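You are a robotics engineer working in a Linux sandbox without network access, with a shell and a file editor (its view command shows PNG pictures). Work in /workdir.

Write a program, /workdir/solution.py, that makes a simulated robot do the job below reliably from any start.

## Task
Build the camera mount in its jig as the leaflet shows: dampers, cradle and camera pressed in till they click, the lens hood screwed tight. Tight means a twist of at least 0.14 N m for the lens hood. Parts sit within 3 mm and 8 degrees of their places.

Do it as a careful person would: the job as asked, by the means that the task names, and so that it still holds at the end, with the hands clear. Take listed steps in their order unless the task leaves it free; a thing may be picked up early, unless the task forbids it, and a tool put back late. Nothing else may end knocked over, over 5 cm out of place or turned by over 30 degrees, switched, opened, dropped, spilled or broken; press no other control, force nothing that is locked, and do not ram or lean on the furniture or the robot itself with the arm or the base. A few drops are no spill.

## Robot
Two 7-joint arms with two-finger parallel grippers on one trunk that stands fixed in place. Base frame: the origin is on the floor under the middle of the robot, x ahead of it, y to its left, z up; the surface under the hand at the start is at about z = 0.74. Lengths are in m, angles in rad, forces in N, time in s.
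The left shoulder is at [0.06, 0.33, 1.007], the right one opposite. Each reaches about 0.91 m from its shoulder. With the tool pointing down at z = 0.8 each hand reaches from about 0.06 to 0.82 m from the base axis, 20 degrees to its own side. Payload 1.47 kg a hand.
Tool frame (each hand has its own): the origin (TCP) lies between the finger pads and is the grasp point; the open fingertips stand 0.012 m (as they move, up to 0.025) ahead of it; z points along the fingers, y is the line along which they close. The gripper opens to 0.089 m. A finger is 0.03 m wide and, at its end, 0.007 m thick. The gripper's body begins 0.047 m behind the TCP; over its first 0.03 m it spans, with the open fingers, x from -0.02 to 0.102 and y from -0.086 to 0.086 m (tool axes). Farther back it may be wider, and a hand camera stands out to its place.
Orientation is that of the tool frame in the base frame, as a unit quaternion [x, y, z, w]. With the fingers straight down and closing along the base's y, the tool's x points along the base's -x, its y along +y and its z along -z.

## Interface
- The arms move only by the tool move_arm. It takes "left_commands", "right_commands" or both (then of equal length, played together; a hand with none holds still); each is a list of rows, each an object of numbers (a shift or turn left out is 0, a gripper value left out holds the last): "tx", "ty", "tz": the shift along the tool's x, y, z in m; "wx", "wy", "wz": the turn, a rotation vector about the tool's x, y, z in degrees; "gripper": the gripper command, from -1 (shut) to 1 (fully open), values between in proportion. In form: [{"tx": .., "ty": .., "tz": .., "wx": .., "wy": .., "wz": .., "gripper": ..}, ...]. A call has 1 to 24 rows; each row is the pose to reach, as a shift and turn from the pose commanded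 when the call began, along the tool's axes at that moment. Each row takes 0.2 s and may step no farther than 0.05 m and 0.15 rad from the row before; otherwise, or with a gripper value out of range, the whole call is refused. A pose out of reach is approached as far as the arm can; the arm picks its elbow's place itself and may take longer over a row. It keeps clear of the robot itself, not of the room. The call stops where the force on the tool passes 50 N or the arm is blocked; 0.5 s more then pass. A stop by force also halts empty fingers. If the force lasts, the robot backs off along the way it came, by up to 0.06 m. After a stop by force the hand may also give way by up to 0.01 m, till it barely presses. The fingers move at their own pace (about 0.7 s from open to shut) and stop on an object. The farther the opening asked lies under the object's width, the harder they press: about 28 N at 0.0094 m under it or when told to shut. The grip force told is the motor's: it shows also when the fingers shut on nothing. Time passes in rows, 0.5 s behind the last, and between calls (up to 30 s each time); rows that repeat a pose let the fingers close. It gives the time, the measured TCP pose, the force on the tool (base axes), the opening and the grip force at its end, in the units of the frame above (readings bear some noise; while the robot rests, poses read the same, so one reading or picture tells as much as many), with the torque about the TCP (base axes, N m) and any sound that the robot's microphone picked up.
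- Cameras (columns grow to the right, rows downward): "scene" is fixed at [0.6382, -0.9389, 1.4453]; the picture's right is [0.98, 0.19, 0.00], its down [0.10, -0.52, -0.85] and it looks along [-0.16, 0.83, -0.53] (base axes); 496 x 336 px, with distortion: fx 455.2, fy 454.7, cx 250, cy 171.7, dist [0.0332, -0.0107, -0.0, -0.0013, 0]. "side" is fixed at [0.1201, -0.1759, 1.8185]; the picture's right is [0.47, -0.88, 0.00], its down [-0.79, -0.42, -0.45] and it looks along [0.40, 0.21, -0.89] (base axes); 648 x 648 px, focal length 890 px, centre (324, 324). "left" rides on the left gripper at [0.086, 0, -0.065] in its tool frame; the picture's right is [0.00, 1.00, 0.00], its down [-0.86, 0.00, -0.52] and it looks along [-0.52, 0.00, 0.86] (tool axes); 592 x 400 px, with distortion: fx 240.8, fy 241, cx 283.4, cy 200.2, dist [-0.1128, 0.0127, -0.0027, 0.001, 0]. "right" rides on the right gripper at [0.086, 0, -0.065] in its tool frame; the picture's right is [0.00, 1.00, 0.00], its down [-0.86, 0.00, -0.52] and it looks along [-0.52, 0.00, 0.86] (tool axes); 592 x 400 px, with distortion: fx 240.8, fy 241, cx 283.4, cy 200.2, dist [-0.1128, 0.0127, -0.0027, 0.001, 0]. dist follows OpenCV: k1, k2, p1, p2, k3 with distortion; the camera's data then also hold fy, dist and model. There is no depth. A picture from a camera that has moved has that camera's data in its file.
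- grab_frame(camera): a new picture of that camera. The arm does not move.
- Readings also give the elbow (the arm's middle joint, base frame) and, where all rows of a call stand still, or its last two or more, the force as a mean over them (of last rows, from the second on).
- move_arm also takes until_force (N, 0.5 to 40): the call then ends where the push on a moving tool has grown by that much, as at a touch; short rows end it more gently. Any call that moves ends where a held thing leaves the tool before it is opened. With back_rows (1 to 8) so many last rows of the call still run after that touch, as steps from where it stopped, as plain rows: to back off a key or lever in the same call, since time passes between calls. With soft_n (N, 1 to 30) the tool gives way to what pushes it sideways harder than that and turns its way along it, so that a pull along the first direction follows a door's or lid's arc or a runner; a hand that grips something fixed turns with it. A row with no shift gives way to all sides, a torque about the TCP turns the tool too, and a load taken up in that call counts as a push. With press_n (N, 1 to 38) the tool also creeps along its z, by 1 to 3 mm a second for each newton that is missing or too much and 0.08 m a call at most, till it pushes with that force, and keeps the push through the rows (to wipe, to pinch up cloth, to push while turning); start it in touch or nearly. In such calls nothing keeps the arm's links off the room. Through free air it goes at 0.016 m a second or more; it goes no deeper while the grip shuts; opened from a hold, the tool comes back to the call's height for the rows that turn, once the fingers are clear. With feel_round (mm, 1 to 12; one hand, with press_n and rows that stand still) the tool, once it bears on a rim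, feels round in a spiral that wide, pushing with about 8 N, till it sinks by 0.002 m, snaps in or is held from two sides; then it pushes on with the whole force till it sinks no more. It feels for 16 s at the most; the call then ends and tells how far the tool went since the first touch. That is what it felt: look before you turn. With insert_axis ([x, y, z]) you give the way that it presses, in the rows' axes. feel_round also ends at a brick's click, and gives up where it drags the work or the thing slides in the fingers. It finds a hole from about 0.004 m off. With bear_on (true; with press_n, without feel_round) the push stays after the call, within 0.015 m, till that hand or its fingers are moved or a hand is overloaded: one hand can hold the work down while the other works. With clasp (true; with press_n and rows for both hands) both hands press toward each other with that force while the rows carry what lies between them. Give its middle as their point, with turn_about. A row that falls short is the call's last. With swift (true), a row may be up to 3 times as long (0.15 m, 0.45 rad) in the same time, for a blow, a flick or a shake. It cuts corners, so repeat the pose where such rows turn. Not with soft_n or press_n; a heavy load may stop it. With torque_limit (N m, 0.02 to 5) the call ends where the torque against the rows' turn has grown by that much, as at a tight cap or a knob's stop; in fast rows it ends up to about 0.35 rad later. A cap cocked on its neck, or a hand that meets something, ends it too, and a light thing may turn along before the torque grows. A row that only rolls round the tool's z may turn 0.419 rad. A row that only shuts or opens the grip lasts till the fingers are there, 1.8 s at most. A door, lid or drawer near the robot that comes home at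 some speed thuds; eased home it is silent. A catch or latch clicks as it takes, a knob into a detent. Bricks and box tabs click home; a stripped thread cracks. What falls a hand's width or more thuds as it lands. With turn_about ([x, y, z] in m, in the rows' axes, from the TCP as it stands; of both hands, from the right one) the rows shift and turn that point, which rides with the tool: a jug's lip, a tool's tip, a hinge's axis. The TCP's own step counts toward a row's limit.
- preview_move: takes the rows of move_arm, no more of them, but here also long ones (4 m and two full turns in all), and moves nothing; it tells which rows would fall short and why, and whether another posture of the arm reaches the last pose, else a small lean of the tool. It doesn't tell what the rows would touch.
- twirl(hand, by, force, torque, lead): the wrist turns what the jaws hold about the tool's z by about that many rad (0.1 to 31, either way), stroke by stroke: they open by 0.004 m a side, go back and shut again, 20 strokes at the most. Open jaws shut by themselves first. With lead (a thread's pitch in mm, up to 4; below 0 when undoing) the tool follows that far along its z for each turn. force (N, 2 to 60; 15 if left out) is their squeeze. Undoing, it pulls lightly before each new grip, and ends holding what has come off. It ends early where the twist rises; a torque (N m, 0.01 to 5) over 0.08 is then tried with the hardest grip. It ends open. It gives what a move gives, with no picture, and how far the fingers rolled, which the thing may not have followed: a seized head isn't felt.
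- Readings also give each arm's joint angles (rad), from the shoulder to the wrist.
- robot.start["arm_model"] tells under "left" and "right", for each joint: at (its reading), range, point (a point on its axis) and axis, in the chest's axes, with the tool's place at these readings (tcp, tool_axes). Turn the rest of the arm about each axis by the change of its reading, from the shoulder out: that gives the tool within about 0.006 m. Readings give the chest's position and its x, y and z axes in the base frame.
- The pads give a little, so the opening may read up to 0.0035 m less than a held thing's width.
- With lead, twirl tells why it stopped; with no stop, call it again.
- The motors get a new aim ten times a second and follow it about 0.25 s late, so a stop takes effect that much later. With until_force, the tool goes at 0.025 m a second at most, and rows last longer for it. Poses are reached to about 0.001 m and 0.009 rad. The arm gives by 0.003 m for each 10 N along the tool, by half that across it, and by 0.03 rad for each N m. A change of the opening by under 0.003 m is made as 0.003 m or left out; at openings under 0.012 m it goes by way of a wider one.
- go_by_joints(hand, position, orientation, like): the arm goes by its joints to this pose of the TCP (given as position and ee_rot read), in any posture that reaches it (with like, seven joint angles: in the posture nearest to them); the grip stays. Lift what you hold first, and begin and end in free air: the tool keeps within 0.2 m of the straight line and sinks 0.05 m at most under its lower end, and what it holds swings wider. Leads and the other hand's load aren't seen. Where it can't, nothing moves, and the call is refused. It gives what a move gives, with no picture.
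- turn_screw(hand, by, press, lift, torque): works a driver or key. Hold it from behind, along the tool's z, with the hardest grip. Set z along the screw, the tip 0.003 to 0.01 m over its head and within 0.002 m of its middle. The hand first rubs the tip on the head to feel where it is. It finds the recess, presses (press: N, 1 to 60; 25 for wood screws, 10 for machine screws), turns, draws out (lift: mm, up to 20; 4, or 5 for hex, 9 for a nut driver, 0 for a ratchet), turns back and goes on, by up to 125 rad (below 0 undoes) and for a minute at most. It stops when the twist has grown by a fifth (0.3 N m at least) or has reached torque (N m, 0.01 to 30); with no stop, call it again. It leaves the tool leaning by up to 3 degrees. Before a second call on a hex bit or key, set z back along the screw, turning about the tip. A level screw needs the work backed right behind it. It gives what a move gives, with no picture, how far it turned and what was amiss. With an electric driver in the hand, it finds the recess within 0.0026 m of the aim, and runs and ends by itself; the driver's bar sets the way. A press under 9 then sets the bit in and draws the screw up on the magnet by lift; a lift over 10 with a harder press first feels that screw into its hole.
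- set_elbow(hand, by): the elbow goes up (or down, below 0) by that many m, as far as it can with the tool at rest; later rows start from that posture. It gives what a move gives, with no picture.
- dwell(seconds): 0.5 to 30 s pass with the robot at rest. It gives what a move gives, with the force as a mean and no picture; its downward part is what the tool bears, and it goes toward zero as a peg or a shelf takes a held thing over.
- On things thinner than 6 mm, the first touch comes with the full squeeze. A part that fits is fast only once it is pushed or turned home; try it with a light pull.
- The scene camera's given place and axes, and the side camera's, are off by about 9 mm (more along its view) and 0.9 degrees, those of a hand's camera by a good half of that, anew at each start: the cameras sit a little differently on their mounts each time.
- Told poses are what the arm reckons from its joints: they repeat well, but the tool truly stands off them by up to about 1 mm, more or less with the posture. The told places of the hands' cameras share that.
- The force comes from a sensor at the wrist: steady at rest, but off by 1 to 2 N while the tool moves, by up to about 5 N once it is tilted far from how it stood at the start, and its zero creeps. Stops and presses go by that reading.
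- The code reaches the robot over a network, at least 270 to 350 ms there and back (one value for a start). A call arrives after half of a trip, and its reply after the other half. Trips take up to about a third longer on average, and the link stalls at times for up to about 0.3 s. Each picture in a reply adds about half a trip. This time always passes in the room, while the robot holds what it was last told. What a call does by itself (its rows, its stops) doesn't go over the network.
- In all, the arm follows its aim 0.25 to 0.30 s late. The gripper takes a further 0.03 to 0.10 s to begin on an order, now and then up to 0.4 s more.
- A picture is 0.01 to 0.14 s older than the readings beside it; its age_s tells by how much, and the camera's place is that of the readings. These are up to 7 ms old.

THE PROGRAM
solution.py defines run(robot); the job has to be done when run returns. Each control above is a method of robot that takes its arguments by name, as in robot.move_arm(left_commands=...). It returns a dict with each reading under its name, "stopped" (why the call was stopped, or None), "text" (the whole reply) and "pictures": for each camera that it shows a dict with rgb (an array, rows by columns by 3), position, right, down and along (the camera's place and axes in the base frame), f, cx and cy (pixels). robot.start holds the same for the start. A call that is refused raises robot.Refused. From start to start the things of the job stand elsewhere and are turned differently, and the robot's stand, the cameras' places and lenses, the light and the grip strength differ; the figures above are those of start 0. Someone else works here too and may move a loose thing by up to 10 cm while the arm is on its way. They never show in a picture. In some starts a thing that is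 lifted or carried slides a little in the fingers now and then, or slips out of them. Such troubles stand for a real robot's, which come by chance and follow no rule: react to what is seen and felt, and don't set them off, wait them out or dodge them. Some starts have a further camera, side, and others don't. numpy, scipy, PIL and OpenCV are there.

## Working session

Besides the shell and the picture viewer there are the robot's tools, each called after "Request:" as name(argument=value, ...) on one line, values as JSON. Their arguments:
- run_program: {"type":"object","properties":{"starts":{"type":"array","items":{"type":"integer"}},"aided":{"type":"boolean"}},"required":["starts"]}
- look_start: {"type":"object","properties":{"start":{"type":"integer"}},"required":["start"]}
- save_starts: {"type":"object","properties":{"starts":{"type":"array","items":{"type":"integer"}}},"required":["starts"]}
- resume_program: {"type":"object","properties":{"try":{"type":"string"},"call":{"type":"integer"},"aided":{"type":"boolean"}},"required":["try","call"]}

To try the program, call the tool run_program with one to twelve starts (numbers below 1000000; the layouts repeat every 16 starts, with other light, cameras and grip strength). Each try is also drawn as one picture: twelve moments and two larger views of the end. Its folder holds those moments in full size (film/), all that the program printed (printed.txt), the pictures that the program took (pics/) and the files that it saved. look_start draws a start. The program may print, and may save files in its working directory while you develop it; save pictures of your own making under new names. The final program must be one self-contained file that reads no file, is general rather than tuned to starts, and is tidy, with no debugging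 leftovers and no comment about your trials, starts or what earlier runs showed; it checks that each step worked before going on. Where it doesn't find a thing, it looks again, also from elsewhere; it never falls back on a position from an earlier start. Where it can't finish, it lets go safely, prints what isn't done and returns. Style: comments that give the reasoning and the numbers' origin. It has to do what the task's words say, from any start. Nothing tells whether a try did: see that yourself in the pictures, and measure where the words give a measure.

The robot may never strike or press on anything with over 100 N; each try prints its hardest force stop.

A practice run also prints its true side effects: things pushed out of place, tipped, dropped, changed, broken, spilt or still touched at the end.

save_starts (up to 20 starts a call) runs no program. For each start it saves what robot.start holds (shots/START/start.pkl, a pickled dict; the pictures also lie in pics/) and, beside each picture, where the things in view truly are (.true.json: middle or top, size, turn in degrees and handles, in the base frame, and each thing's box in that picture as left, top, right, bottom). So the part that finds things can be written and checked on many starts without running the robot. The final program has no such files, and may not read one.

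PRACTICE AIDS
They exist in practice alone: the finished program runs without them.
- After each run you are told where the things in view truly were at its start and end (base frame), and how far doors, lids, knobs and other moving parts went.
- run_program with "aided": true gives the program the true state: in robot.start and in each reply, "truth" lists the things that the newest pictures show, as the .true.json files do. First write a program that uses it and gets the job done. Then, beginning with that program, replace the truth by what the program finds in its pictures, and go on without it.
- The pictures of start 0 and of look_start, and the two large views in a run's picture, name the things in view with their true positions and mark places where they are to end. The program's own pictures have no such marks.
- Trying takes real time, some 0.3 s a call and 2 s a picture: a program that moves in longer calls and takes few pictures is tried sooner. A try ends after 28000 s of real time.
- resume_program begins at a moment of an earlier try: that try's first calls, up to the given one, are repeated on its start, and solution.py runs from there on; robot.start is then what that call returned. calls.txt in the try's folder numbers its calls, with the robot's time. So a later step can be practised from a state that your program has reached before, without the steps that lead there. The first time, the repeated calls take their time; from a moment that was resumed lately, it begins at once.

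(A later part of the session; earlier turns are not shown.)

```bash
cd /workdir; ls; ls dev runs; cat dev/p0_head.py dev/p1_arm.py
```

```text
dev
mont.py
pics
runs
shots
solution.py
start0
summ.py
dev:
collect1.py
p0_head.py
p1_arm.py
probe_lib.py
vl.py

runs:
002_start11
004_start0
005_start0
006_start0
007_start0
008_start0
009_start0
010_start16
"""Build the mapping-camera mount in its jig: four dampers, cradle, camera, lens hood.

Each hand camera is first calibrated on the hanger plate.  Every part is then found by
colour and shape, measured by fitting its model to close pictures, gripped with a grasp
that is checked for reach and clearance, measured again in the hand, and pressed home
(or screwed tight) under force control.  Lengths are in m, forces in N, angles in degrees
unless they are joint angles; poses are 4 x 4 matrices in the base frame.
"""
import cv2
import numpy as np
from scipy import ndimage
from scipy.optimize import least_squares
from scipy.spatial.transform import Rotation

MM = 0.001
UP = np.array([0.0, 0.0, 1.0])
SIDE = {"left": 1, "right": -1}
OTHER = {"left": "right", "right": "left"}


class Setback(Exception):
    """A step went wrong in a way that looking again and retrying may mend."""


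# ---------------------------------------------------------------- poses

def pose(position=(0, 0, 0), rotation=np.eye(3)):
    T = np.eye(4)
    T[:3, :3], T[:3, 3] = rotation, position
    return T


def inv(T):
    return pose(-T[:3, :3].T @ T[:3, 3], T[:3, :3].T)


def apply(T, points):
    return np.asarray(points) @ T[:3, :3].T + T[:3, 3]


def shifted(T, by):
    return pose(T[:3, 3] + by, T[:3, :3])


def unit(v):
    return v / np.maximum(np.linalg.norm(v, axis=-1, keepdims=True), 1e-12)


def rot(vector):
    """Rotation matrix of a rotation vector in rad."""
    return cv2.Rodrigues(np.array(vector, float))[0]


def rotvec(R):
    return Rotation.from_matrix(R).as_rotvec()


def about(axis, degrees):
    return rot(np.radians(degrees) * np.eye(3)["xyz".index(axis)])


def swing(a, b):
    """The least rotation that takes the unit vector a to b."""
    axis = np.cross(a, b)
    if np.linalg.norm(axis) < 1e-9:
        axis = np.cross(a, np.eye(3)[np.argmin(np.abs(a))])
    return rot(unit(axis) * np.arccos(np.clip(a @ b, -1, 1)))


def angle(a, b):
    return np.degrees(np.arccos(np.clip(unit(a) @ unit(b), -1, 1)))


def wrap(degrees, period=360):
    return (degrees + period / 2) % period - period / 2


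DOWN = np.diag([-1.0, 1.0, -1.0])   # fingers down, closing along y, hand camera toward the robot


def attitude(yaw, pitch=0):
    """The tool pointing down, turned by yaw and pitched about its closing line (> 0: camera side up)."""
    return about("z", yaw) @ DOWN @ about("y", pitch)


def yaw_and_lean(R):
    """Split a tool orientation into a yaw and the lean (rotation vector) that rides with it."""
    level = swing(R[:, 2], -UP) @ R @ DOWN
    yaw = np.degrees(np.arctan2(level[1, 0], level[0, 0]))
    return yaw, rotvec(about("z", -yaw) @ R @ DOWN)


def between(A, B, turn, s):
    """The pose a share s of the way from A to B, with the yaw changing by `turn` in all."""
    (yaw, lean_a), (_, lean_b) = yaw_and_lean(A[:3, :3]), yaw_and_lean(B[:3, :3])
    R = about("z", yaw + s * turn) @ rot(lean_a + s * (lean_b - lean_a)) @ DOWN
    return pose(A[:3, 3] + s * (B[:3, 3] - A[:3, 3]), R)


# ---------------------------------------------------------------- the arms

FULL_GAP = 0.0888


def fingertip(gap):
    """How far the fingertips stand ahead of the TCP: 12 mm open, 25 mm at most.

    They swing on links 55 mm long, which stand parallel to the tool at a gap of 18 mm.
    """
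    return np.sqrt(0.055 ** 2 - (gap / 2 - 0.009) ** 2) - 0.030


class Arm:
    """One arm: its kinematics, its readings and its moves."""

    def __init__(self, robot, name):
        self.robot, self.name, self.side = robot, name, SIDE[name]
        self.reply = robot.start
        model, chest = robot.start["arm_model"][name], np.array(robot.start["chest position"])
        self.q0 = np.array(model["at"])
        self.points = np.array(model["point"]) + chest
        self.axes = unit(np.array(model["axis"]))
        self.tool0 = pose(model["tcp"] + chest, Rotation.from_matrix(np.array(model["tool_axes"]).T).as_matrix())
        self.shoulder = self.points[0]
        self.sounds = []
        self.mount = np.zeros(6)        # the hand camera's true place against the told one
        self.parked = False

    # -- readings

    def read(self, key):
        return np.array(self.reply[f"{self.name}_{key}"], float)

    @property
    def tool(self):
        return pose(self.read("position"), Rotation.from_quat(self.read("ee_rot")).as_matrix())

    @property
    def joints(self):
        return self.read("joint angles")

    @property
    def gap(self):
        return float(self.read("finger_gap"))

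    @property
    def force(self):
        return self.read("mean force" if f"{self.name}_mean force" in self.reply else "wrist_force")

    # -- kinematics

    def forward(self, q):
        """The tool's pose and each joint's point and axis at the joint angles q."""
        R, t = np.eye(3), np.zeros(3)
        points, axes = np.empty((7, 3)), np.empty((7, 3))
        for i, change in enumerate(q - self.q0):
            points[i], axes[i] = R @ self.points[i] + t, R @ self.axes[i]
            R = R @ rot(self.axes[i] * change)
            t = points[i] - R @ self.points[i]
        return pose(t, R) @ self.tool0, points, axes

    def jacobian(self, q):
        T, points, axes = self.forward(q)
        return T, np.vstack([np.cross(axes, T[:3, 3] - points).T, axes.T])

    def bearing(self, T):
        return np.degrees(np.arctan2(T[1, 3] - self.shoulder[1], T[0, 3] - self.shoulder[0]))

    def posture(self, T):
        """Joint angles that reach T with the elbow straight up (joint 3 at 0), or None.

        The bounds keep 13 mm short of the stretched arm (joint 4), away from the straight
        wrist (joint 6) and 0.2 rad inside the roll's range: at that limit the arm would
        swing its elbow far round, toward the robot itself.
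        """
        if np.linalg.norm(T[:3, 3] - 0.247 * T[:3, 2] - self.shoulder) > 0.725:
            return None                 # the wrist, 0.247 behind the TCP, is beyond the links' sum
        bearing = self.bearing(T)
        roll = wrap(yaw_and_lean(T[:3, :3])[0] - bearing - 180)
        q = np.array([-self.side * np.radians(bearing), 0.5, 0, 1.6, 0, 1.1, self.side * np.radians(roll)])
        free = [0, 1, 3, 4, 5, 6]
        for _ in range(25):
            now, J = self.jacobian(q)
            miss = np.r_[T[:3, 3] - now[:3, 3], rotvec(T[:3, :3] @ now[:3, :3].T)]
            if np.abs(miss).max() < 2e-4:
                q[6] = (q[6] + np.pi) % (2 * np.pi) - np.pi
                easy = 0.8 < q[3] < 2.75 and abs(q[4]) < 1.7 and 0.35 < q[5] < 2.7 and abs(q[6]) < 2.85
                return q if easy else None
            J = J[:, free]
            step = np.linalg.solve(J.T @ J + 1e-5 * np.eye(6), J.T @ miss)
            q[free] += step / max(1, np.abs(step).max() / 0.4)
        return None

    def turn_between(self, A, roll, B):
        """The change of yaw from A (reached with joint 7 at `roll`) to B that stays within its range."""
        q = self.posture(B)
        change = wrap(yaw_and_lean(B[:3, :3])[0] - yaw_and_lean(A[:3, :3])[0])
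        if q is None:
            return change
        wanted = self.side * np.degrees(q[6] - roll) + self.bearing(B) - self.bearing(A)
        return wanted + wrap(change - wanted)

    # -- moves

    def call(self, control, **arguments):
        self.reply = getattr(self.robot, control)(**arguments)
        self.parked = False
        if "heard" in self.reply:
            self.sounds.append(str(self.reply["heard"]))
        return self.reply["stopped"]

    def rows(self, steps, **options):
        """Play poses that are given relative to the commanded pose; returns why the call stopped."""
        rows = [dict(zip(("tx", "ty", "tz", "wx", "wy", "wz"),
                         map(float, np.r_[S[:3, 3], np.degrees(rotvec(S[:3, :3]))]))) for S in steps]
        return self.call("move_arm", **{self.name + "_commands": rows}, **options)

    def nudge(self, by, step=2 * MM, **options):
        """Shift the commanded pose (base axes), whatever load bends the arm at the moment."""
        by = self.tool[:3, :3].T @ by
        n = int(np.clip(np.ceil(np.linalg.norm(by) / step), 1, 22))
        return self.rows([pose(by * min(i / n, 1)) for i in range(1, n + 3)], **options)

    def line(self, goal, step=0.035):
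        """Go straight to a pose through free air, easing in and out."""
        start = self.tool
        turn = self.turn_between(start, self.joints[6], goal)
        lean = np.linalg.norm(yaw_and_lean(goal[:3, :3])[1] - yaw_and_lean(start[:3, :3])[1])
        # Rows may step 0.05 m and 0.15 rad; a call holds 24 rows and here stays under half a turn.
        n = int(max(np.linalg.norm(goal[:3, 3] - start[:3, 3]) / step, (abs(np.radians(turn)) + lean) / 0.14)) + 1
        shares = np.cumsum(np.r_[0.5, np.ones(n - 1), 0.5]) / n
        for part in np.array_split(shares, len(shares) // 21 + 1):
            path = [between(start, goal, turn, s) for s in part]
            origin = start if part[0] == shares[0] else reached
            stopped = self.rows([inv(origin) @ T for T in path])
            reached = path[-1]
            if stopped:
                raise Setback(f"the {self.name} arm was {stopped}")
        miss = inv(self.tool) @ goal
        if np.linalg.norm(miss[:3, 3]) > 6 * MM or np.linalg.norm(rotvec(miss[:3, :3])) > 0.06:
            raise Setback(f"the {self.name} arm fell short of its goal")

    def rest(self, seconds=0.5):
        self.call("dwell", seconds=seconds)

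    def settle(self, goal):
        """Take out the last millimetre: moves end about that far off while the arm still creeps."""
        for _ in range(3):
            self.rest()
            miss = inv(self.tool) @ goal
            if np.linalg.norm(miss[:3, 3]) < 0.35 * MM and np.linalg.norm(rotvec(miss[:3, :3])) < 0.006:
                return
            self.rows([miss])
        self.rest()

    def grip(self, gap):
        """Open to that gap; 0 shuts with the full squeeze."""
        command = float(np.clip(2 * gap / FULL_GAP - 1, -1, 1))
        self.call("move_arm", **{self.name + "_commands": [{"gripper": command}]})

    def by_joints(self, goal):
        self.call("go_by_joints", hand=self.name, position=goal[:3, 3].tolist(),
                  orientation=Rotation.from_matrix(goal[:3, :3]).as_quat().tolist(),
                  like=self.posture(goal).tolist())

    def look(self):
        """A picture from rest, as it is older than the pose that comes with it."""
        if self.name + "_mean force" not in self.reply:
            self.rest()
        return View(self.robot.grab_frame(camera=self.name)["pictures"][self.name], self)
```

```bash
cd /workdir; cat dev/collect1.py; cat dev/vl.py; cat summ.py; cat mont.py
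```

```text
import pickle
class View:
    def __init__(s,pic,arm): s.pic=pic
def look_pose(target,yaw,pitch,dist,row):
    R=attitude(yaw,pitch); a=np.radians(31.13)+np.arctan((row-200)/241)
    p=np.array([0.086,0,-0.065])+dist*np.array([-np.sin(a),0,np.cos(a)])
    return pose(target-R@p,R)
def run(robot):
    A={h:Arm(robot,h) for h in SIDE}; log=[]
    def park(a): return pose((0.45,a.side*0.66,1.05),attitude(180+a.side*40))
    def snap(a,tag):
        a.rest(); r=robot.grab_frame(camera=a.name)
        log.append(dict(tag=tag,cam=a.name,pic=r['pictures'][a.name],tool=a.tool,gap=a.gap,q=a.joints,truth=r.get('truth')))
        print(tag,a.name,a.reply['time_s'],a.joints,np.round(a.posture(a.tool),2) if a.posture(a.tool) is not None else None)
    T=[t for t in robot.start['truth'] if t['name']=='hanger plate'][0]
    P=np.array(T['centre'])+[0,0,0.002]
    for a in A.values():
        a.by_joints(park(a)); print('park',a.reply['time_s'],a.joints,a.reply['stopped'])
    for a in A.values():
        s=a.side; a.reply=robot.dwell(seconds=0.5)
        for y in (0.33,0.17,0.0):
            G=look_pose(np.array([0.56,s*y,0.74]),180+s*90,20,0.38,153); a.line(G); snap(a,'survey')
        for yaw,pitch,dist,row in ((90,10,0.21,170),(130,-10,0.19,150),(45,15,0.19,190),(-50,0,0.23,110),(-90,20,0.18,170),(-100,-10,0.2,150)):
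            G=look_pose(P,180+s*yaw,pitch,dist,row)
            if a.posture(G) is None: print('no',yaw,pitch); continue
            a.line(G); snap(a,'calib')
        a.line(shifted(a.tool,[0,0,0.1])); a.line(park(a))
    pickle.dump(log,open('log.pkl','wb'))
import numpy as np, cv2, pickle
from scipy.spatial.transform import Rotation as Rot
from scipy.optimize import least_squares
class Cam:
    def __init__(s,pic,cal=np.zeros(6)):
        s.pic=pic;s.rgb=pic['rgb']
        R=np.array([pic['right'],pic['down'],pic['along']]).T
        u,_,v=np.linalg.svd(R);s.R0=u@v;s.p0=np.array(pic['position'])
        s.K=np.array([[pic['f'],0,pic['cx']],[0,pic.get('fy',pic['f']),pic['cy']],[0,0,1]]);s.D=np.array(pic.get('dist',np.zeros(5)),float)
        s.set(cal)
    def set(s,cal):
        s.R=s.R0@Rot.from_rotvec(cal[3:6]).as_matrix();s.p=s.p0+s.R0@cal[:3];return s
    def proj(s,P):
        Q=(np.asarray(P)-s.p)@s.R;x=Q[...,0]/Q[...,2];y=Q[...,1]/Q[...,2];r=x*x+y*y;k1,k2,p1,p2,k3=s.D
        f=1+r*(k1+r*(k2+r*k3))
        return np.stack([s.K[0,0]*(x*f+2*p1*x*y+p2*(r+2*x*x))+s.K[0,2],s.K[1,1]*(y*f+p1*(r+2*y*y)+2*p2*x*y)+s.K[1,2]],-1)
    def ray(s,uv):
        uv=np.asarray(uv,float);n=cv2.undistortPointsIter(uv.reshape(-1,1,2),s.K,s.D,None,None,(3,30,1e-9)).reshape(-1,2)
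        return (np.c_[n,np.ones(len(n))]@s.R.T).reshape(uv.shape[:-1]+(3,))
    def onz(s,uv,z):
        d=s.ray(uv);return s.p+d*((z-s.p[2])/d[...,2])[...,None]
    def ortho(s,c,half,z,res=0.00025,yaw=0):
        a=np.arange(-half[0],half[0],res);b=np.arange(-half[1],half[1],res)
        A,B=np.meshgrid(a,b);ca,sa=np.cos(yaw),np.sin(yaw)
        P=np.stack([c[0]+A*ca+B*sa,c[1]+A*sa-B*ca,np.full_like(A,z)],-1)
        uv=s.proj(P).astype(np.float32)
        return cv2.remap(s.rgb,uv[...,0],uv[...,1],cv2.INTER_CUBIC)
from scipy.ndimage import map_coordinates, gaussian_filter1d
def rrect(a,b,r,step=0.002):
    P=[];N=[]
    for sx,sy in((1,1),(-1,1),(-1,-1),(1,-1)):
        for x in np.arange(step/2,a-r,step):P.append((sx*x,sy*b));N.append((0,sy))
        for y in np.arange(step/2,b-r,step):P.append((sx*a,sy*y));N.append((sx,0))
        n=max(2,int(r*1.57/step))
        for t in (np.arange(n)+.5)/n*np.pi/2:P.append((sx*(a-r+r*np.cos(t)),sy*(b-r+r*np.sin(t))));N.append((sx*np.cos(t),sy*np.sin(t)))
    return np.array(P),np.array(N)
def edges(img,uv,n,rng):
    t=np.arange(-rng-2,rng+2.01,0.25)
    S=uv[:,None]+t[None,:,None]*n[:,None]
    v=map_coordinates(img,[S[...,1],S[...,0]],order=1,mode='nearest')
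    g=gaussian_filter1d(v,3,axis=1,order=1)*4
    g[:,:8]=0;g[:,-8:]=0
    k=g.argmax(1).clip(1,len(t)-2);i=np.arange(len(k))
    a,b,c=g[i,k-1],g[i,k],g[i,k+1]
    return t[k]+0.25*np.clip((a-c)/(2*(a-2*b+c)-1e-9),-1,1),b
def plate_pts(cam,x,rr=0.009):
    P,N=rrect(0.061,0.039,rr)
    keep=~(((abs(P[:,0])<0.036)&(abs(P[:,1])>0.03))|((abs(P[:,1])<0.028)&(abs(P[:,0])>0.05)))
    P,N=P[keep],N[keep]
    R=Rot.from_euler('z',x[3]).as_matrix()
    P=np.c_[P,np.zeros(len(P))]@R.T+x[:3];N=np.c_[N,np.zeros(len(N))]@R.T
    face=((cam.p-P)*N).sum(1)>0
    P[face,2]-=0.004
    return P,N
def calib(cams,x0,fixed=False,rr=0.009,verbose=True):
    z=np.r_[np.zeros(6),x0,0]
    for rng in (14,6,3,2):
        obs=[]
        for c in cams:
            c.set(z[:6]);P,N=plate_pts(c,z[6:10],rr);uv=c.proj(P);T=np.cross(N,[0,0,1])
            tt=c.proj(P+1e-4*T)-uv;n=np.c_[tt[:,1],-tt[:,0]];n/=np.linalg.norm(n,axis=1)[:,None]
            n*=np.sign(((c.proj(P+1e-4*N)-uv)*n).sum(1))[:,None]
            d,g=edges(c.rgb.astype(float).mean(2),uv,n,rng)
            ok=(g>5)&(uv[:,0]>5)&(uv[:,0]<586)&(uv[:,1]>5)&(uv[:,1]<394)
            R=Rot.from_euler('z',z[9]).as_matrix()
            obs.append((c,((P-z[6:9])@R)[ok],(uv+d[:,None]*n)[ok],n[ok]))
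        def res(z,split=False):
            R=Rot.from_euler('z',z[9]).as_matrix()
            r=[((c.set(z[:6]).proj(P@R.T+z[6:9])-q)*n).sum(1)+z[10] for c,P,q,n in obs]
            if split:return r
            return np.concatenate(r+[z[:3]/0.004*0.3,z[3:6]/0.007*0.3]+([(z[6:10]-x0)*1e5] if fixed else []))
        z=least_squares(res,z,loss='soft_l1',f_scale=0.3,x_scale=[1e-3]*10+[1]).x
    if verbose:print('cal mm',np.round(z[:3]*1e3,2),'deg',np.round(np.degrees(z[3:6]),2),'plate',np.round(z[6:9],4),np.degrees(z[9]).round(2),'bias',z[10].round(2),[np.median(abs(r)).round(2) for r in res(z,True)])
    for c in cams:c.set(z[:6])
    return z
import json,glob,pickle,sys
for s in sys.argv[1:]:
    T={}
    for f in glob.glob(f'shots/{s}/pics/*.true.json'):
        for t in json.load(open(f))['things']:
            T[(t['name'],tuple(t['centre']))]=t
    d=pickle.load(open(f'shots/{s}/start.pkl','rb'))
    print('==',s,list(d['pictures']),d['left_position'],d['right_position'],d['left_ee_rot'],d['right_ee_rot'],d['chest position'])
    for k in sorted(T):
        t=T[k]; print('  ',t['name'],t['centre'],t['size'],t['yaw'],t['tilt'],t['foot_top_z'],{a:b for a,b in t.items() if a not in('name','centre','size','yaw','tilt','foot_top_z','box')})
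import sys
from PIL import Image, ImageDraw
def mont(files,out,cols=3,scale=1.0,crop=None,labels=None):
    ims=[Image.open(f).convert('RGB') for f in files]
    if crop: ims=[i.crop(crop) for i in ims]
    ims=[i.resize((int(i.width*scale),int(i.height*scale)),Image.LANCZOS) for i in ims]
    w=max(i.width for i in ims);h=max(i.height for i in ims)
    rows=(len(ims)+cols-1)//cols
    M=Image.new('RGB',(w*cols,h*rows))
    d=ImageDraw.Draw(M)
    for k,i in enumerate(ims):
        M.paste(i,((k%cols)*w,(k//cols)*h))
        d.text(((k%cols)*w+3,(k//cols)*h+3),(labels[k] if labels else files[k][-34:]),fill=(255,255,0))
    M.save(out)
if __name__=='__main__':
    import argparse
    p=argparse.ArgumentParser();p.add_argument('f',nargs='+');p.add_argument('-c',type=int,default=3);p.add_argument('-s',type=float,default=1);p.add_argument('-o',default='/tmp/a.png');p.add_argument('-r',default=None)
    a=p.parse_args();mont(a.f,a.o,a.c,a.s,tuple(map(int,a.r.split(','))) if a.r else None)
```

```bash
cd /workdir; python3 summ.py 0 1 2 3 4 5 6 7 8 9 10 11 12 13 14 15 | grep -v -e "table" | cut -c1-150
```

```text
== 0 ['scene', 'right', 'left', 'side'] [0.4497, 0.2172, 1.0139] [0.3867, -0.5613, 1.0697] [0.0, 1.0, 0.0, 0.0] [0.0, 1.0, 0.0, 0.0] [0.0001, -0.0002,
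   camera cradle [0.561, -0.197, 0.747] [0.108, 0.058, 0.013] -65.0 0 [0.74, 0.753] {}
   cradle rest [0.55, -0.1, 0.747] [0.07, 0.068, 0.014] -90.0 0 [0.74, 0.754] {}
   damper holder [0.565, 0.295, 0.747] [0.104, 0.092, 0.014] -90.0 0 [0.74, 0.754] {}
   hanger plate [0.58, 0.09, 0.764] [0.122, 0.078, 0.004] -90.0 0 [0.762, 0.766] {}
   lens hood [0.463, 0.139, 0.749] [0.041, 0.041, 0.018] -135.0 0 [0.74, 0.758] {}
   mapping camera [0.672, -0.07, 0.766] [0.058, 0.04, 0.052] 32.0 0 [0.74, 0.792] {}
   rubber damper [0.431, 0.067, 0.76] [0.019, 0.019, 0.04] 152.0 0 [0.74, 0.78] {}
   rubber damper [0.529, 0.206, 0.76] [0.019, 0.019, 0.04] 10.0 0 [0.74, 0.78] {}
   rubber damper [0.655, 0.236, 0.76] [0.019, 0.019, 0.04] 63.0 0 [0.74, 0.78] {}
   rubber damper [0.742, 0.134, 0.76] [0.019, 0.019, 0.04] 13.0 0 [0.74, 0.78] {}
== 1 ['scene', 'right', 'left', 'side'] [0.4039, 0.2259, 1.0348] [0.386, -0.0695, 1.0626] [0.0, 1.0, 0.0, 0.0] [0.001, 1.0, 0.0, 0.0] [0.0001, -0.0001
   camera cradle [0.411, -0.064, 0.747] [0.108, 0.058, 0.013] 31.0 0 [0.74, 0.753] {}
   cradle rest [0.55, -0.1, 0.747] [0.07, 0.068, 0.014] -90.0 0 [0.74, 0.754] {}
   damper holder [0.565, 0.295, 0.747] [0.104, 0.092, 0.014] -90.0 0 [0.74, 0.754] {}
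   hanger plate [0.58, 0.09, 0.764] [0.122, 0.078, 0.004] -90.0 0 [0.762, 0.766] {}
   lens hood [0.442, 0.082, 0.749] [0.041, 0.041, 0.018] -61.0 0 [0.74, 0.758] {}
   mapping camera [0.635, -0.043, 0.766] [0.058, 0.04, 0.052] 118.0 0 [0.74, 0.792] {}
   rubber damper [0.367, 0.21, 0.76] [0.019, 0.019, 0.04] -129.0 0 [0.74, 0.78] {}
   rubber damper [0.469, 0.148, 0.76] [0.019, 0.019, 0.04] 90.0 0 [0.74, 0.78] {}
   rubber damper [0.668, 0.106, 0.76] [0.019, 0.019, 0.04] 142.0 0 [0.74, 0.78] {}
   rubber damper [0.706, 0.193, 0.76] [0.019, 0.019, 0.04] 47.0 0 [0.74, 0.78] {}
== 2 ['scene', 'right', 'left', 'side'] [0.4739, 0.2537, 1.023] [0.43, -0.1716, 1.055] [0.001, 1.0, -0.001, 0.0] [0.0, 1.0, 0.0, 0.001] [0.0, -0.0, 1.
   camera cradle [0.617, -0.188, 0.76] [0.108, 0.058, 0.013] -148.0 15 [0.74, 0.78] {}
   cradle rest [0.6, -0.15, 0.747] [0.07, 0.068, 0.014] -90.0 0 [0.74, 0.754] {}
   damper holder [0.615, 0.245, 0.747] [0.104, 0.092, 0.014] -90.0 0 [0.74, 0.754] {}
   hanger plate [0.63, 0.04, 0.764] [0.122, 0.078, 0.004] -90.0 0 [0.762, 0.766] {}
   lens hood [0.528, -0.048, 0.749] [0.041, 0.041, 0.018] 111.0 0 [0.74, 0.758] {}
   mapping camera [0.843, -0.16, 0.766] [0.058, 0.04, 0.052] -70.0 0 [0.74, 0.792] {}
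   rubber damper [0.457, 0.084, 0.76] [0.019, 0.019, 0.04] -9.0 0 [0.74, 0.78] {}
   rubber damper [0.703, -0.071, 0.76] [0.019, 0.019, 0.04] -146.0 0 [0.74, 0.78] {}
   rubber damper [0.716, 0.241, 0.76] [0.019, 0.019, 0.04] 75.0 0 [0.74, 0.78] {}
   rubber damper [0.724, 0.305, 0.76] [0.019, 0.019, 0.04] 10.0 0 [0.74, 0.78] {}
== 3 ['scene', 'right', 'left', 'side'] [0.3771, 0.1041, 1.085] [0.4393, -0.2575, 1.0024] [0.0, 1.0, 0.0, 0.0] [0.001, 1.0, 0.0, 0.0] [0.0, -0.0001, 1
   camera cradle [0.543, -0.256, 0.76] [0.108, 0.058, 0.013] -158.0 0 [0.754, 0.767] {}
   cradle rest [0.565, -0.287, 0.747] [0.07, 0.068, 0.014] -85.0 0 [0.74, 0.754] {}
   damper holder [0.565, 0.095, 0.747] [0.104, 0.092, 0.014] -90.0 0 [0.74, 0.754] {}
   hanger plate [0.58, -0.11, 0.764] [0.122, 0.078, 0.004] -90.0 0 [0.762, 0.766] {}
   lens hood [0.676, -0.269, 0.749] [0.041, 0.041, 0.018] 30.0 0 [0.74, 0.758] {}
   mapping camera [0.695, -0.176, 0.766] [0.058, 0.04, 0.052] 28.0 0 [0.74, 0.792] {}
   rubber damper [0.467, -0.041, 0.76] [0.019, 0.019, 0.04] -52.0 0 [0.74, 0.78] {}
   rubber damper [0.558, 0.197, 0.76] [0.019, 0.019, 0.04] 61.0 0 [0.74, 0.78] {}
   rubber damper [0.667, 0.042, 0.76] [0.019, 0.019, 0.04] -12.0 0 [0.74, 0.78] {}
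   rubber damper [0.701, -0.109, 0.76] [0.019, 0.019, 0.04] 90.0 0 [0.74, 0.78] {}
== 4 ['scene', 'right', 'left', 'side'] [0.3022, 0.6485, 1.063] [0.458, -0.069, 1.0101] [0.001, 1.0, 0.0, -0.001] [0.001, 1.0, 0.001, 0.001] [-0.0001,
   camera cradle [0.655, -0.262, 0.747] [0.108, 0.058, 0.013] 99.0 0 [0.74, 0.753] {}
   cradle rest [0.6, -0.1, 0.747] [0.07, 0.068, 0.014] -90.0 0 [0.74, 0.754] {}
   hanger plate [0.63, 0.09, 0.764] [0.122, 0.078, 0.004] -90.0 0 [0.762, 0.766] {}
   lens hood [0.728, 0.083, 0.749] [0.041, 0.041, 0.018] 7.0 0 [0.74, 0.758] {}
   mapping camera [0.801, -0.187, 0.766] [0.058, 0.04, 0.052] 159.0 0 [0.74, 0.792] {}
   rubber damper [0.44, 0.162, 0.76] [0.019, 0.019, 0.04] 83.0 0 [0.74, 0.78] {}
   rubber damper [0.524, 0.126, 0.76] [0.019, 0.019, 0.04] -16.0 0 [0.74, 0.78] {}
   rubber damper [0.743, 0.3, 0.76] [0.019, 0.019, 0.04] 115.0 0 [0.74, 0.78] {}
   rubber damper [0.759, 0.397, 0.76] [0.019, 0.019, 0.04] -15.0 0 [0.74, 0.78] {}
== 5 ['scene', 'right', 'left', 'side'] [0.3744, 0.1153, 1.0848] [0.4185, -0.1976, 1.0516] [0.001, 1.0, 0.001, 0.0] [0.001, 1.0, 0.0, 0.0] [-0.0001, 0
   camera cradle [0.497, 0.006, 0.747] [0.108, 0.058, 0.013] 25.0 0 [0.74, 0.753] {}
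   cradle rest [0.6, -0.25, 0.747] [0.07, 0.068, 0.014] -90.0 0 [0.74, 0.754] {}
   damper holder [0.615, 0.145, 0.747] [0.104, 0.092, 0.014] -90.0 0 [0.74, 0.754] {}
   hanger plate [0.63, -0.06, 0.764] [0.122, 0.078, 0.004] -90.0 0 [0.762, 0.766] {}
   lens hood [0.771, -0.003, 0.749] [0.041, 0.041, 0.018] -31.0 0 [0.74, 0.758] {}
   mapping camera [0.685, -0.252, 0.766] [0.058, 0.04, 0.052] -40.0 0 [0.74, 0.792] {}
   rubber damper [0.55, -0.184, 0.76] [0.019, 0.019, 0.04] 9.0 0 [0.74, 0.78] {}
   rubber damper [0.657, -0.18, 0.76] [0.019, 0.019, 0.04] -96.0 0 [0.74, 0.78] {}
   rubber damper [0.707, 0.2, 0.76] [0.019, 0.019, 0.04] 80.0 0 [0.74, 0.78] {}
   rubber damper [0.734, -0.183, 0.76] [0.019, 0.019, 0.04] 153.0 0 [0.74, 0.78] {}
== 6 ['scene', 'right', 'left', 'side'] [0.4355, 0.1569, 1.0138] [0.4315, -0.1669, 1.0332] [0.0, 1.0, 0.0, 0.0] [0.0, 1.0, 0.0, 0.0] [-0.0, -0.0, 1.00
   camera cradle [0.523, -0.215, 0.76] [0.108, 0.058, 0.013] -119.0 0 [0.754, 0.767] {}
   cradle rest [0.55, -0.2, 0.747] [0.07, 0.068, 0.014] -90.0 0 [0.74, 0.754] {}
   damper holder [0.565, 0.195, 0.747] [0.104, 0.092, 0.014] -90.0 0 [0.74, 0.754] {}
   hanger plate [0.58, -0.01, 0.764] [0.122, 0.078, 0.004] -90.0 0 [0.762, 0.766] {}
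   lens hood [0.659, 0.245, 0.749] [0.041, 0.041, 0.018] -28.0 0 [0.74, 0.758] {}
   mapping camera [0.699, -0.093, 0.766] [0.058, 0.04, 0.052] -78.0 0 [0.74, 0.792] {}
   rubber damper [0.468, -0.002, 0.76] [0.019, 0.019, 0.04] -107.0 0 [0.74, 0.78] {}
   rubber damper [0.49, 0.066, 0.76] [0.019, 0.019, 0.04] 98.0 0 [0.74, 0.78] {}
   rubber damper [0.653, 0.114, 0.76] [0.019, 0.019, 0.04] -87.0 0 [0.74, 0.78] {}
   rubber damper [0.697, 0.168, 0.76] [0.019, 0.019, 0.04] -37.0 0 [0.74, 0.78] {}
== 7 ['scene', 'right', 'left', 'side'] [0.3885, 0.252, 1.1035] [0.4364, -0.1548, 1.054] [0.0, 1.0, 0.0, 0.0] [0.001, 1.0, 0.0, 0.001] [0.0, 0.0, 1.00
   camera cradle [0.581, -0.157, 0.756] [0.108, 0.058, 0.013] -36.0 9 [0.74, 0.772] {}
   cradle rest [0.633, -0.195, 0.747] [0.07, 0.068, 0.014] -106.0 0 [0.74, 0.754] {}
   hanger plate [0.68, 0.04, 0.764] [0.122, 0.078, 0.004] -90.0 0 [0.762, 0.766] {}
   lens hood [0.675, 0.374, 0.749] [0.041, 0.041, 0.018] -59.0 0 [0.74, 0.758] {}
   mapping camera [0.777, -0.197, 0.766] [0.058, 0.04, 0.052] -82.0 0 [0.74, 0.792] {}
   rubber damper [0.508, 0.15, 0.76] [0.019, 0.019, 0.04] 32.0 0 [0.74, 0.78] {}
   rubber damper [0.55, 0.105, 0.76] [0.019, 0.019, 0.04] 72.0 0 [0.74, 0.78] {}
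   rubber damper [0.56, 0.15, 0.76] [0.019, 0.019, 0.04] -98.0 0 [0.74, 0.78] {}
   rubber damper [0.729, -0.101, 0.76] [0.019, 0.019, 0.04] -68.0 0 [0.74, 0.78] {}
== 8 ['scene', 'right', 'left', 'side'] [0.38, 0.0948, 1.0881] [0.3871, -0.2542, 1.1044] [0.0, 1.0, 0.0, 0.0] [0.001, 1.0, 0.0, 0.001] [0.0, 0.0, 1.00
   camera cradle [0.45, -0.124, 0.747] [0.108, 0.058, 0.013] -151.0 0 [0.74, 0.753] {}
   cradle rest [0.6, -0.3, 0.747] [0.07, 0.068, 0.014] -90.0 0 [0.74, 0.754] {}
   damper holder [0.615, 0.095, 0.747] [0.104, 0.092, 0.014] -90.0 0 [0.74, 0.754] {}
   hanger plate [0.63, -0.11, 0.764] [0.122, 0.078, 0.004] -90.0 0 [0.762, 0.766] {}
   lens hood [0.494, 0.102, 0.749] [0.041, 0.041, 0.018] -147.0 0 [0.74, 0.758] {}
   mapping camera [0.702, -0.36, 0.766] [0.058, 0.04, 0.052] 149.0 0 [0.74, 0.792] {}
   rubber damper [0.725, -0.085, 0.76] [0.019, 0.019, 0.04] 39.0 0 [0.74, 0.78] {}
   rubber damper [0.73, -0.195, 0.76] [0.019, 0.019, 0.04] -127.0 0 [0.74, 0.78] {}
   rubber damper [0.736, -0.131, 0.76] [0.019, 0.019, 0.04] 73.0 0 [0.74, 0.78] {}
   rubber damper [0.749, -0.026, 0.76] [0.019, 0.019, 0.04] 48.0 0 [0.74, 0.78] {}
== 9 ['scene', 'right', 'left', 'side'] [0.4544, 0.6631, 1.0828] [0.4124, -0.2098, 1.0495] [0.0, 1.0, 0.0, 0.0] [0.001, 1.0, 0.0, 0.0] [0.0, 0.0002, 1
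   camera cradle [0.443, -0.103, 0.747] [0.108, 0.058, 0.013] 88.0 0 [0.74, 0.753] {}
   cradle rest [0.55, -0.15, 0.747] [0.07, 0.068, 0.014] -90.0 0 [0.74, 0.754] {}
   hanger plate [0.58, 0.04, 0.764] [0.122, 0.078, 0.004] -90.0 0 [0.762, 0.766] {}
   lens hood [0.664, -0.098, 0.749] [0.041, 0.041, 0.018] -68.0 0 [0.74, 0.758] {}
   mapping camera [0.645, -0.247, 0.766] [0.058, 0.04, 0.052] 151.0 0 [0.74, 0.792] {}
   rubber damper [0.471, 0.097, 0.76] [0.019, 0.019, 0.04] -6.0 0 [0.74, 0.78] {}
   rubber damper [0.604, -0.071, 0.76] [0.019, 0.019, 0.04] -150.0 0 [0.74, 0.78] {}
   rubber damper [0.672, 0.13, 0.76] [0.019, 0.019, 0.04] 136.0 0 [0.74, 0.78] {}
   rubber damper [0.686, 0.087, 0.76] [0.019, 0.019, 0.04] -129.0 0 [0.74, 0.78] {}
== 10 ['scene', 'right', 'left', 'side'] [0.4256, 0.1816, 1.0478] [0.4572, -0.6598, 1.0745] [0.0, 1.0, 0.0, 0.0] [-0.001, 1.0, 0.0, 0.0] [0.0, 0.0001,
   camera cradle [0.553, -0.224, 0.757] [0.108, 0.058, 0.013] -142.0 10 [0.74, 0.773] {}
   damper holder [0.565, 0.195, 0.747] [0.104, 0.092, 0.014] -90.0 0 [0.74, 0.754] {}
   hanger plate [0.58, -0.01, 0.764] [0.122, 0.078, 0.004] -90.0 0 [0.762, 0.766] {}
   lens hood [0.696, 0.147, 0.749] [0.041, 0.041, 0.018] -144.0 0 [0.74, 0.758] {}
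   mapping camera [0.674, -0.311, 0.766] [0.058, 0.04, 0.052] 149.0 0 [0.74, 0.792] {}
   rubber damper [0.437, 0.008, 0.76] [0.019, 0.019, 0.04] 154.0 0 [0.74, 0.78] {}
   rubber damper [0.44, 0.231, 0.76] [0.019, 0.019, 0.04] -40.0 0 [0.74, 0.78] {}
   rubber damper [0.471, 0.074, 0.76] [0.019, 0.019, 0.04] -103.0 0 [0.74, 0.78] {}
   rubber damper [0.483, -0.08, 0.76] [0.019, 0.019, 0.04] -59.0 0 [0.74, 0.78] {}
== 11 ['scene', 'right', 'left', 'side'] [0.432, 0.165, 1.0518] [0.4403, -0.2259, 1.0508] [0.001, 1.0, -0.001, 0.0] [0.0, 1.0, -0.001, -0.001] [-0.000
   camera cradle [0.393, -0.169, 0.747] [0.108, 0.058, 0.013] -82.0 0 [0.74, 0.753] {}
   cradle rest [0.55, -0.25, 0.747] [0.07, 0.068, 0.014] -90.0 0 [0.74, 0.754] {}
   damper holder [0.565, 0.145, 0.747] [0.104, 0.092, 0.014] -90.0 0 [0.74, 0.754] {}
   hanger plate [0.58, -0.06, 0.764] [0.122, 0.078, 0.004] -90.0 0 [0.762, 0.766] {}
   lens hood [0.408, -0.038, 0.749] [0.041, 0.041, 0.018] -47.0 0 [0.74, 0.758] {}
   mapping camera [0.693, -0.025, 0.766] [0.058, 0.04, 0.052] 176.0 0 [0.74, 0.792] {}
   rubber damper [0.389, 0.09, 0.76] [0.019, 0.019, 0.04] 135.0 0 [0.74, 0.78] {}
   rubber damper [0.492, -0.065, 0.749] [0.019, 0.019, 0.04] 79.0 90 [0.736, 0.762] {}
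   rubber damper [0.692, 0.105, 0.76] [0.019, 0.019, 0.04] -175.0 0 [0.74, 0.78] {}
   rubber damper [0.744, -0.143, 0.76] [0.019, 0.019, 0.04] -12.0 0 [0.74, 0.78] {}
== 12 ['scene', 'right', 'left', 'side'] [0.4331, 0.1635, 1.0637] [0.334, -0.6228, 1.0179] [0.0, 1.0, 0.0, 0.0] [-0.002, 1.0, 0.0, 0.0] [-0.0, 0.0001,
   camera cradle [0.687, -0.24, 0.747] [0.108, 0.058, 0.013] -3.0 0 [0.74, 0.753] {}
   damper holder [0.601, 0.133, 0.747] [0.104, 0.092, 0.014] -118.0 0 [0.74, 0.754] {}
   hanger plate [0.58, -0.06, 0.764] [0.122, 0.078, 0.004] -90.0 0 [0.762, 0.766] {}
   lens hood [0.485, 0.032, 0.749] [0.041, 0.041, 0.018] -63.0 0 [0.74, 0.758] {}
   mapping camera [0.675, -0.386, 0.766] [0.058, 0.04, 0.052] 16.0 0 [0.74, 0.792] {}
   rubber damper [0.441, -0.038, 0.76] [0.019, 0.019, 0.04] 40.0 0 [0.74, 0.78] {}
   rubber damper [0.491, 0.304, 0.76] [0.019, 0.019, 0.04] 43.0 0 [0.74, 0.78] {}
   rubber damper [0.666, 0.096, 0.749] [0.019, 0.019, 0.04] -119.0 90 [0.738, 0.76] {}
   rubber damper [0.723, 0.01, 0.76] [0.019, 0.019, 0.04] 128.0 0 [0.74, 0.78] {}
== 13 ['scene', 'right', 'left', 'side'] [0.3799, 0.2638, 1.0851] [0.3838, -0.0775, 1.0894] [-0.001, 1.0, 0.0, 0.001] [0.0, 1.0, 0.0, 0.0] [-0.0, 0.0,
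   camera cradle [0.496, 0.088, 0.747] [0.108, 0.058, 0.013] -172.0 0 [0.74, 0.753] {}
   cradle rest [0.6, -0.15, 0.747] [0.07, 0.068, 0.014] -90.0 0 [0.74, 0.754] {}
   damper holder [0.615, 0.245, 0.747] [0.104, 0.092, 0.014] -90.0 0 [0.74, 0.754] {}
   hanger plate [0.63, 0.04, 0.764] [0.122, 0.078, 0.004] -90.0 0 [0.762, 0.766] {}
   lens hood [0.519, -0.031, 0.749] [0.041, 0.041, 0.018] -127.0 0 [0.74, 0.758] {}
   mapping camera [0.752, -0.061, 0.766] [0.058, 0.04, 0.052] -106.0 0 [0.74, 0.792] {}
   rubber damper [0.674, 0.358, 0.76] [0.019, 0.019, 0.04] -33.0 0 [0.74, 0.78] {}
   rubber damper [0.69, 0.198, 0.76] [0.019, 0.019, 0.04] -4.0 0 [0.74, 0.78] {}
   rubber damper [0.737, 0.011, 0.76] [0.019, 0.019, 0.04] 64.0 0 [0.74, 0.78] {}
   rubber damper [0.756, 0.139, 0.76] [0.019, 0.019, 0.04] -135.0 0 [0.74, 0.78] {}
== 14 ['scene', 'right', 'left', 'side'] [0.4404, 0.2785, 1.0128] [0.4443, -0.13, 1.0224] [0.0, 1.0, 0.0, 0.0] [0.001, 1.0, 0.0, 0.0] [0.0003, 0.0001,
   camera cradle [0.685, -0.226, 0.747] [0.108, 0.058, 0.013] 3.0 0 [0.74, 0.753] {}
   cradle rest [0.55, -0.15, 0.747] [0.07, 0.068, 0.014] -90.0 0 [0.74, 0.754] {}
   damper holder [0.43, 0.127, 0.747] [0.104, 0.092, 0.014] -87.0 0 [0.74, 0.754] {}
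   hanger plate [0.58, 0.04, 0.764] [0.122, 0.078, 0.004] -90.0 0 [0.762, 0.766] {}
   lens hood [0.631, -0.089, 0.749] [0.041, 0.041, 0.018] -7.0 0 [0.74, 0.758] {}
   mapping camera [0.688, 0.123, 0.766] [0.058, 0.04, 0.052] -113.0 0 [0.74, 0.792] {}
   rubber damper [0.404, 0.205, 0.749] [0.019, 0.019, 0.04] 179.0 90 [0.738, 0.76] {}
   rubber damper [0.511, 0.282, 0.76] [0.019, 0.019, 0.04] 165.0 0 [0.74, 0.78] {}
   rubber damper [0.567, 0.315, 0.76] [0.019, 0.019, 0.04] -29.0 0 [0.74, 0.78] {}
   rubber damper [0.687, 0.363, 0.76] [0.019, 0.019, 0.04] -121.0 0 [0.74, 0.78] {}
== 15 ['scene', 'right', 'left', 'side'] [0.4038, 0.2262, 1.0381] [0.4389, -0.1466, 1.0649] [0.002, 1.0, -0.001, 0.001] [0.001, 1.0, 0.0, 0.001] [0.0,
   camera cradle [0.491, -0.225, 0.747] [0.108, 0.058, 0.013] 77.0 0 [0.74, 0.753] {}
   cradle rest [0.6, -0.15, 0.747] [0.07, 0.068, 0.014] -90.0 0 [0.74, 0.754] {}
   damper holder [0.615, 0.245, 0.747] [0.104, 0.092, 0.014] -90.0 0 [0.74, 0.754] {}
   hanger plate [0.63, 0.04, 0.764] [0.122, 0.078, 0.004] -90.0 0 [0.762, 0.766] {}
   lens hood [0.724, 0.212, 0.749] [0.041, 0.041, 0.018] 87.0 0 [0.74, 0.758] {}
   mapping camera [0.733, 0.018, 0.766] [0.058, 0.04, 0.052] 35.0 0 [0.74, 0.792] {}
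   rubber damper [0.446, 0.12, 0.76] [0.019, 0.019, 0.04] -3.0 0 [0.74, 0.78] {}
   rubber damper [0.454, 0.057, 0.76] [0.019, 0.019, 0.04] 124.0 0 [0.74, 0.78] {}
   rubber damper [0.616, 0.156, 0.76] [0.019, 0.019, 0.04] 136.0 0 [0.74, 0.78] {}
   rubber damper [0.653, 0.33, 0.76] [0.019, 0.019, 0.04] 67.0 0 [0.74, 0.78] {}
```

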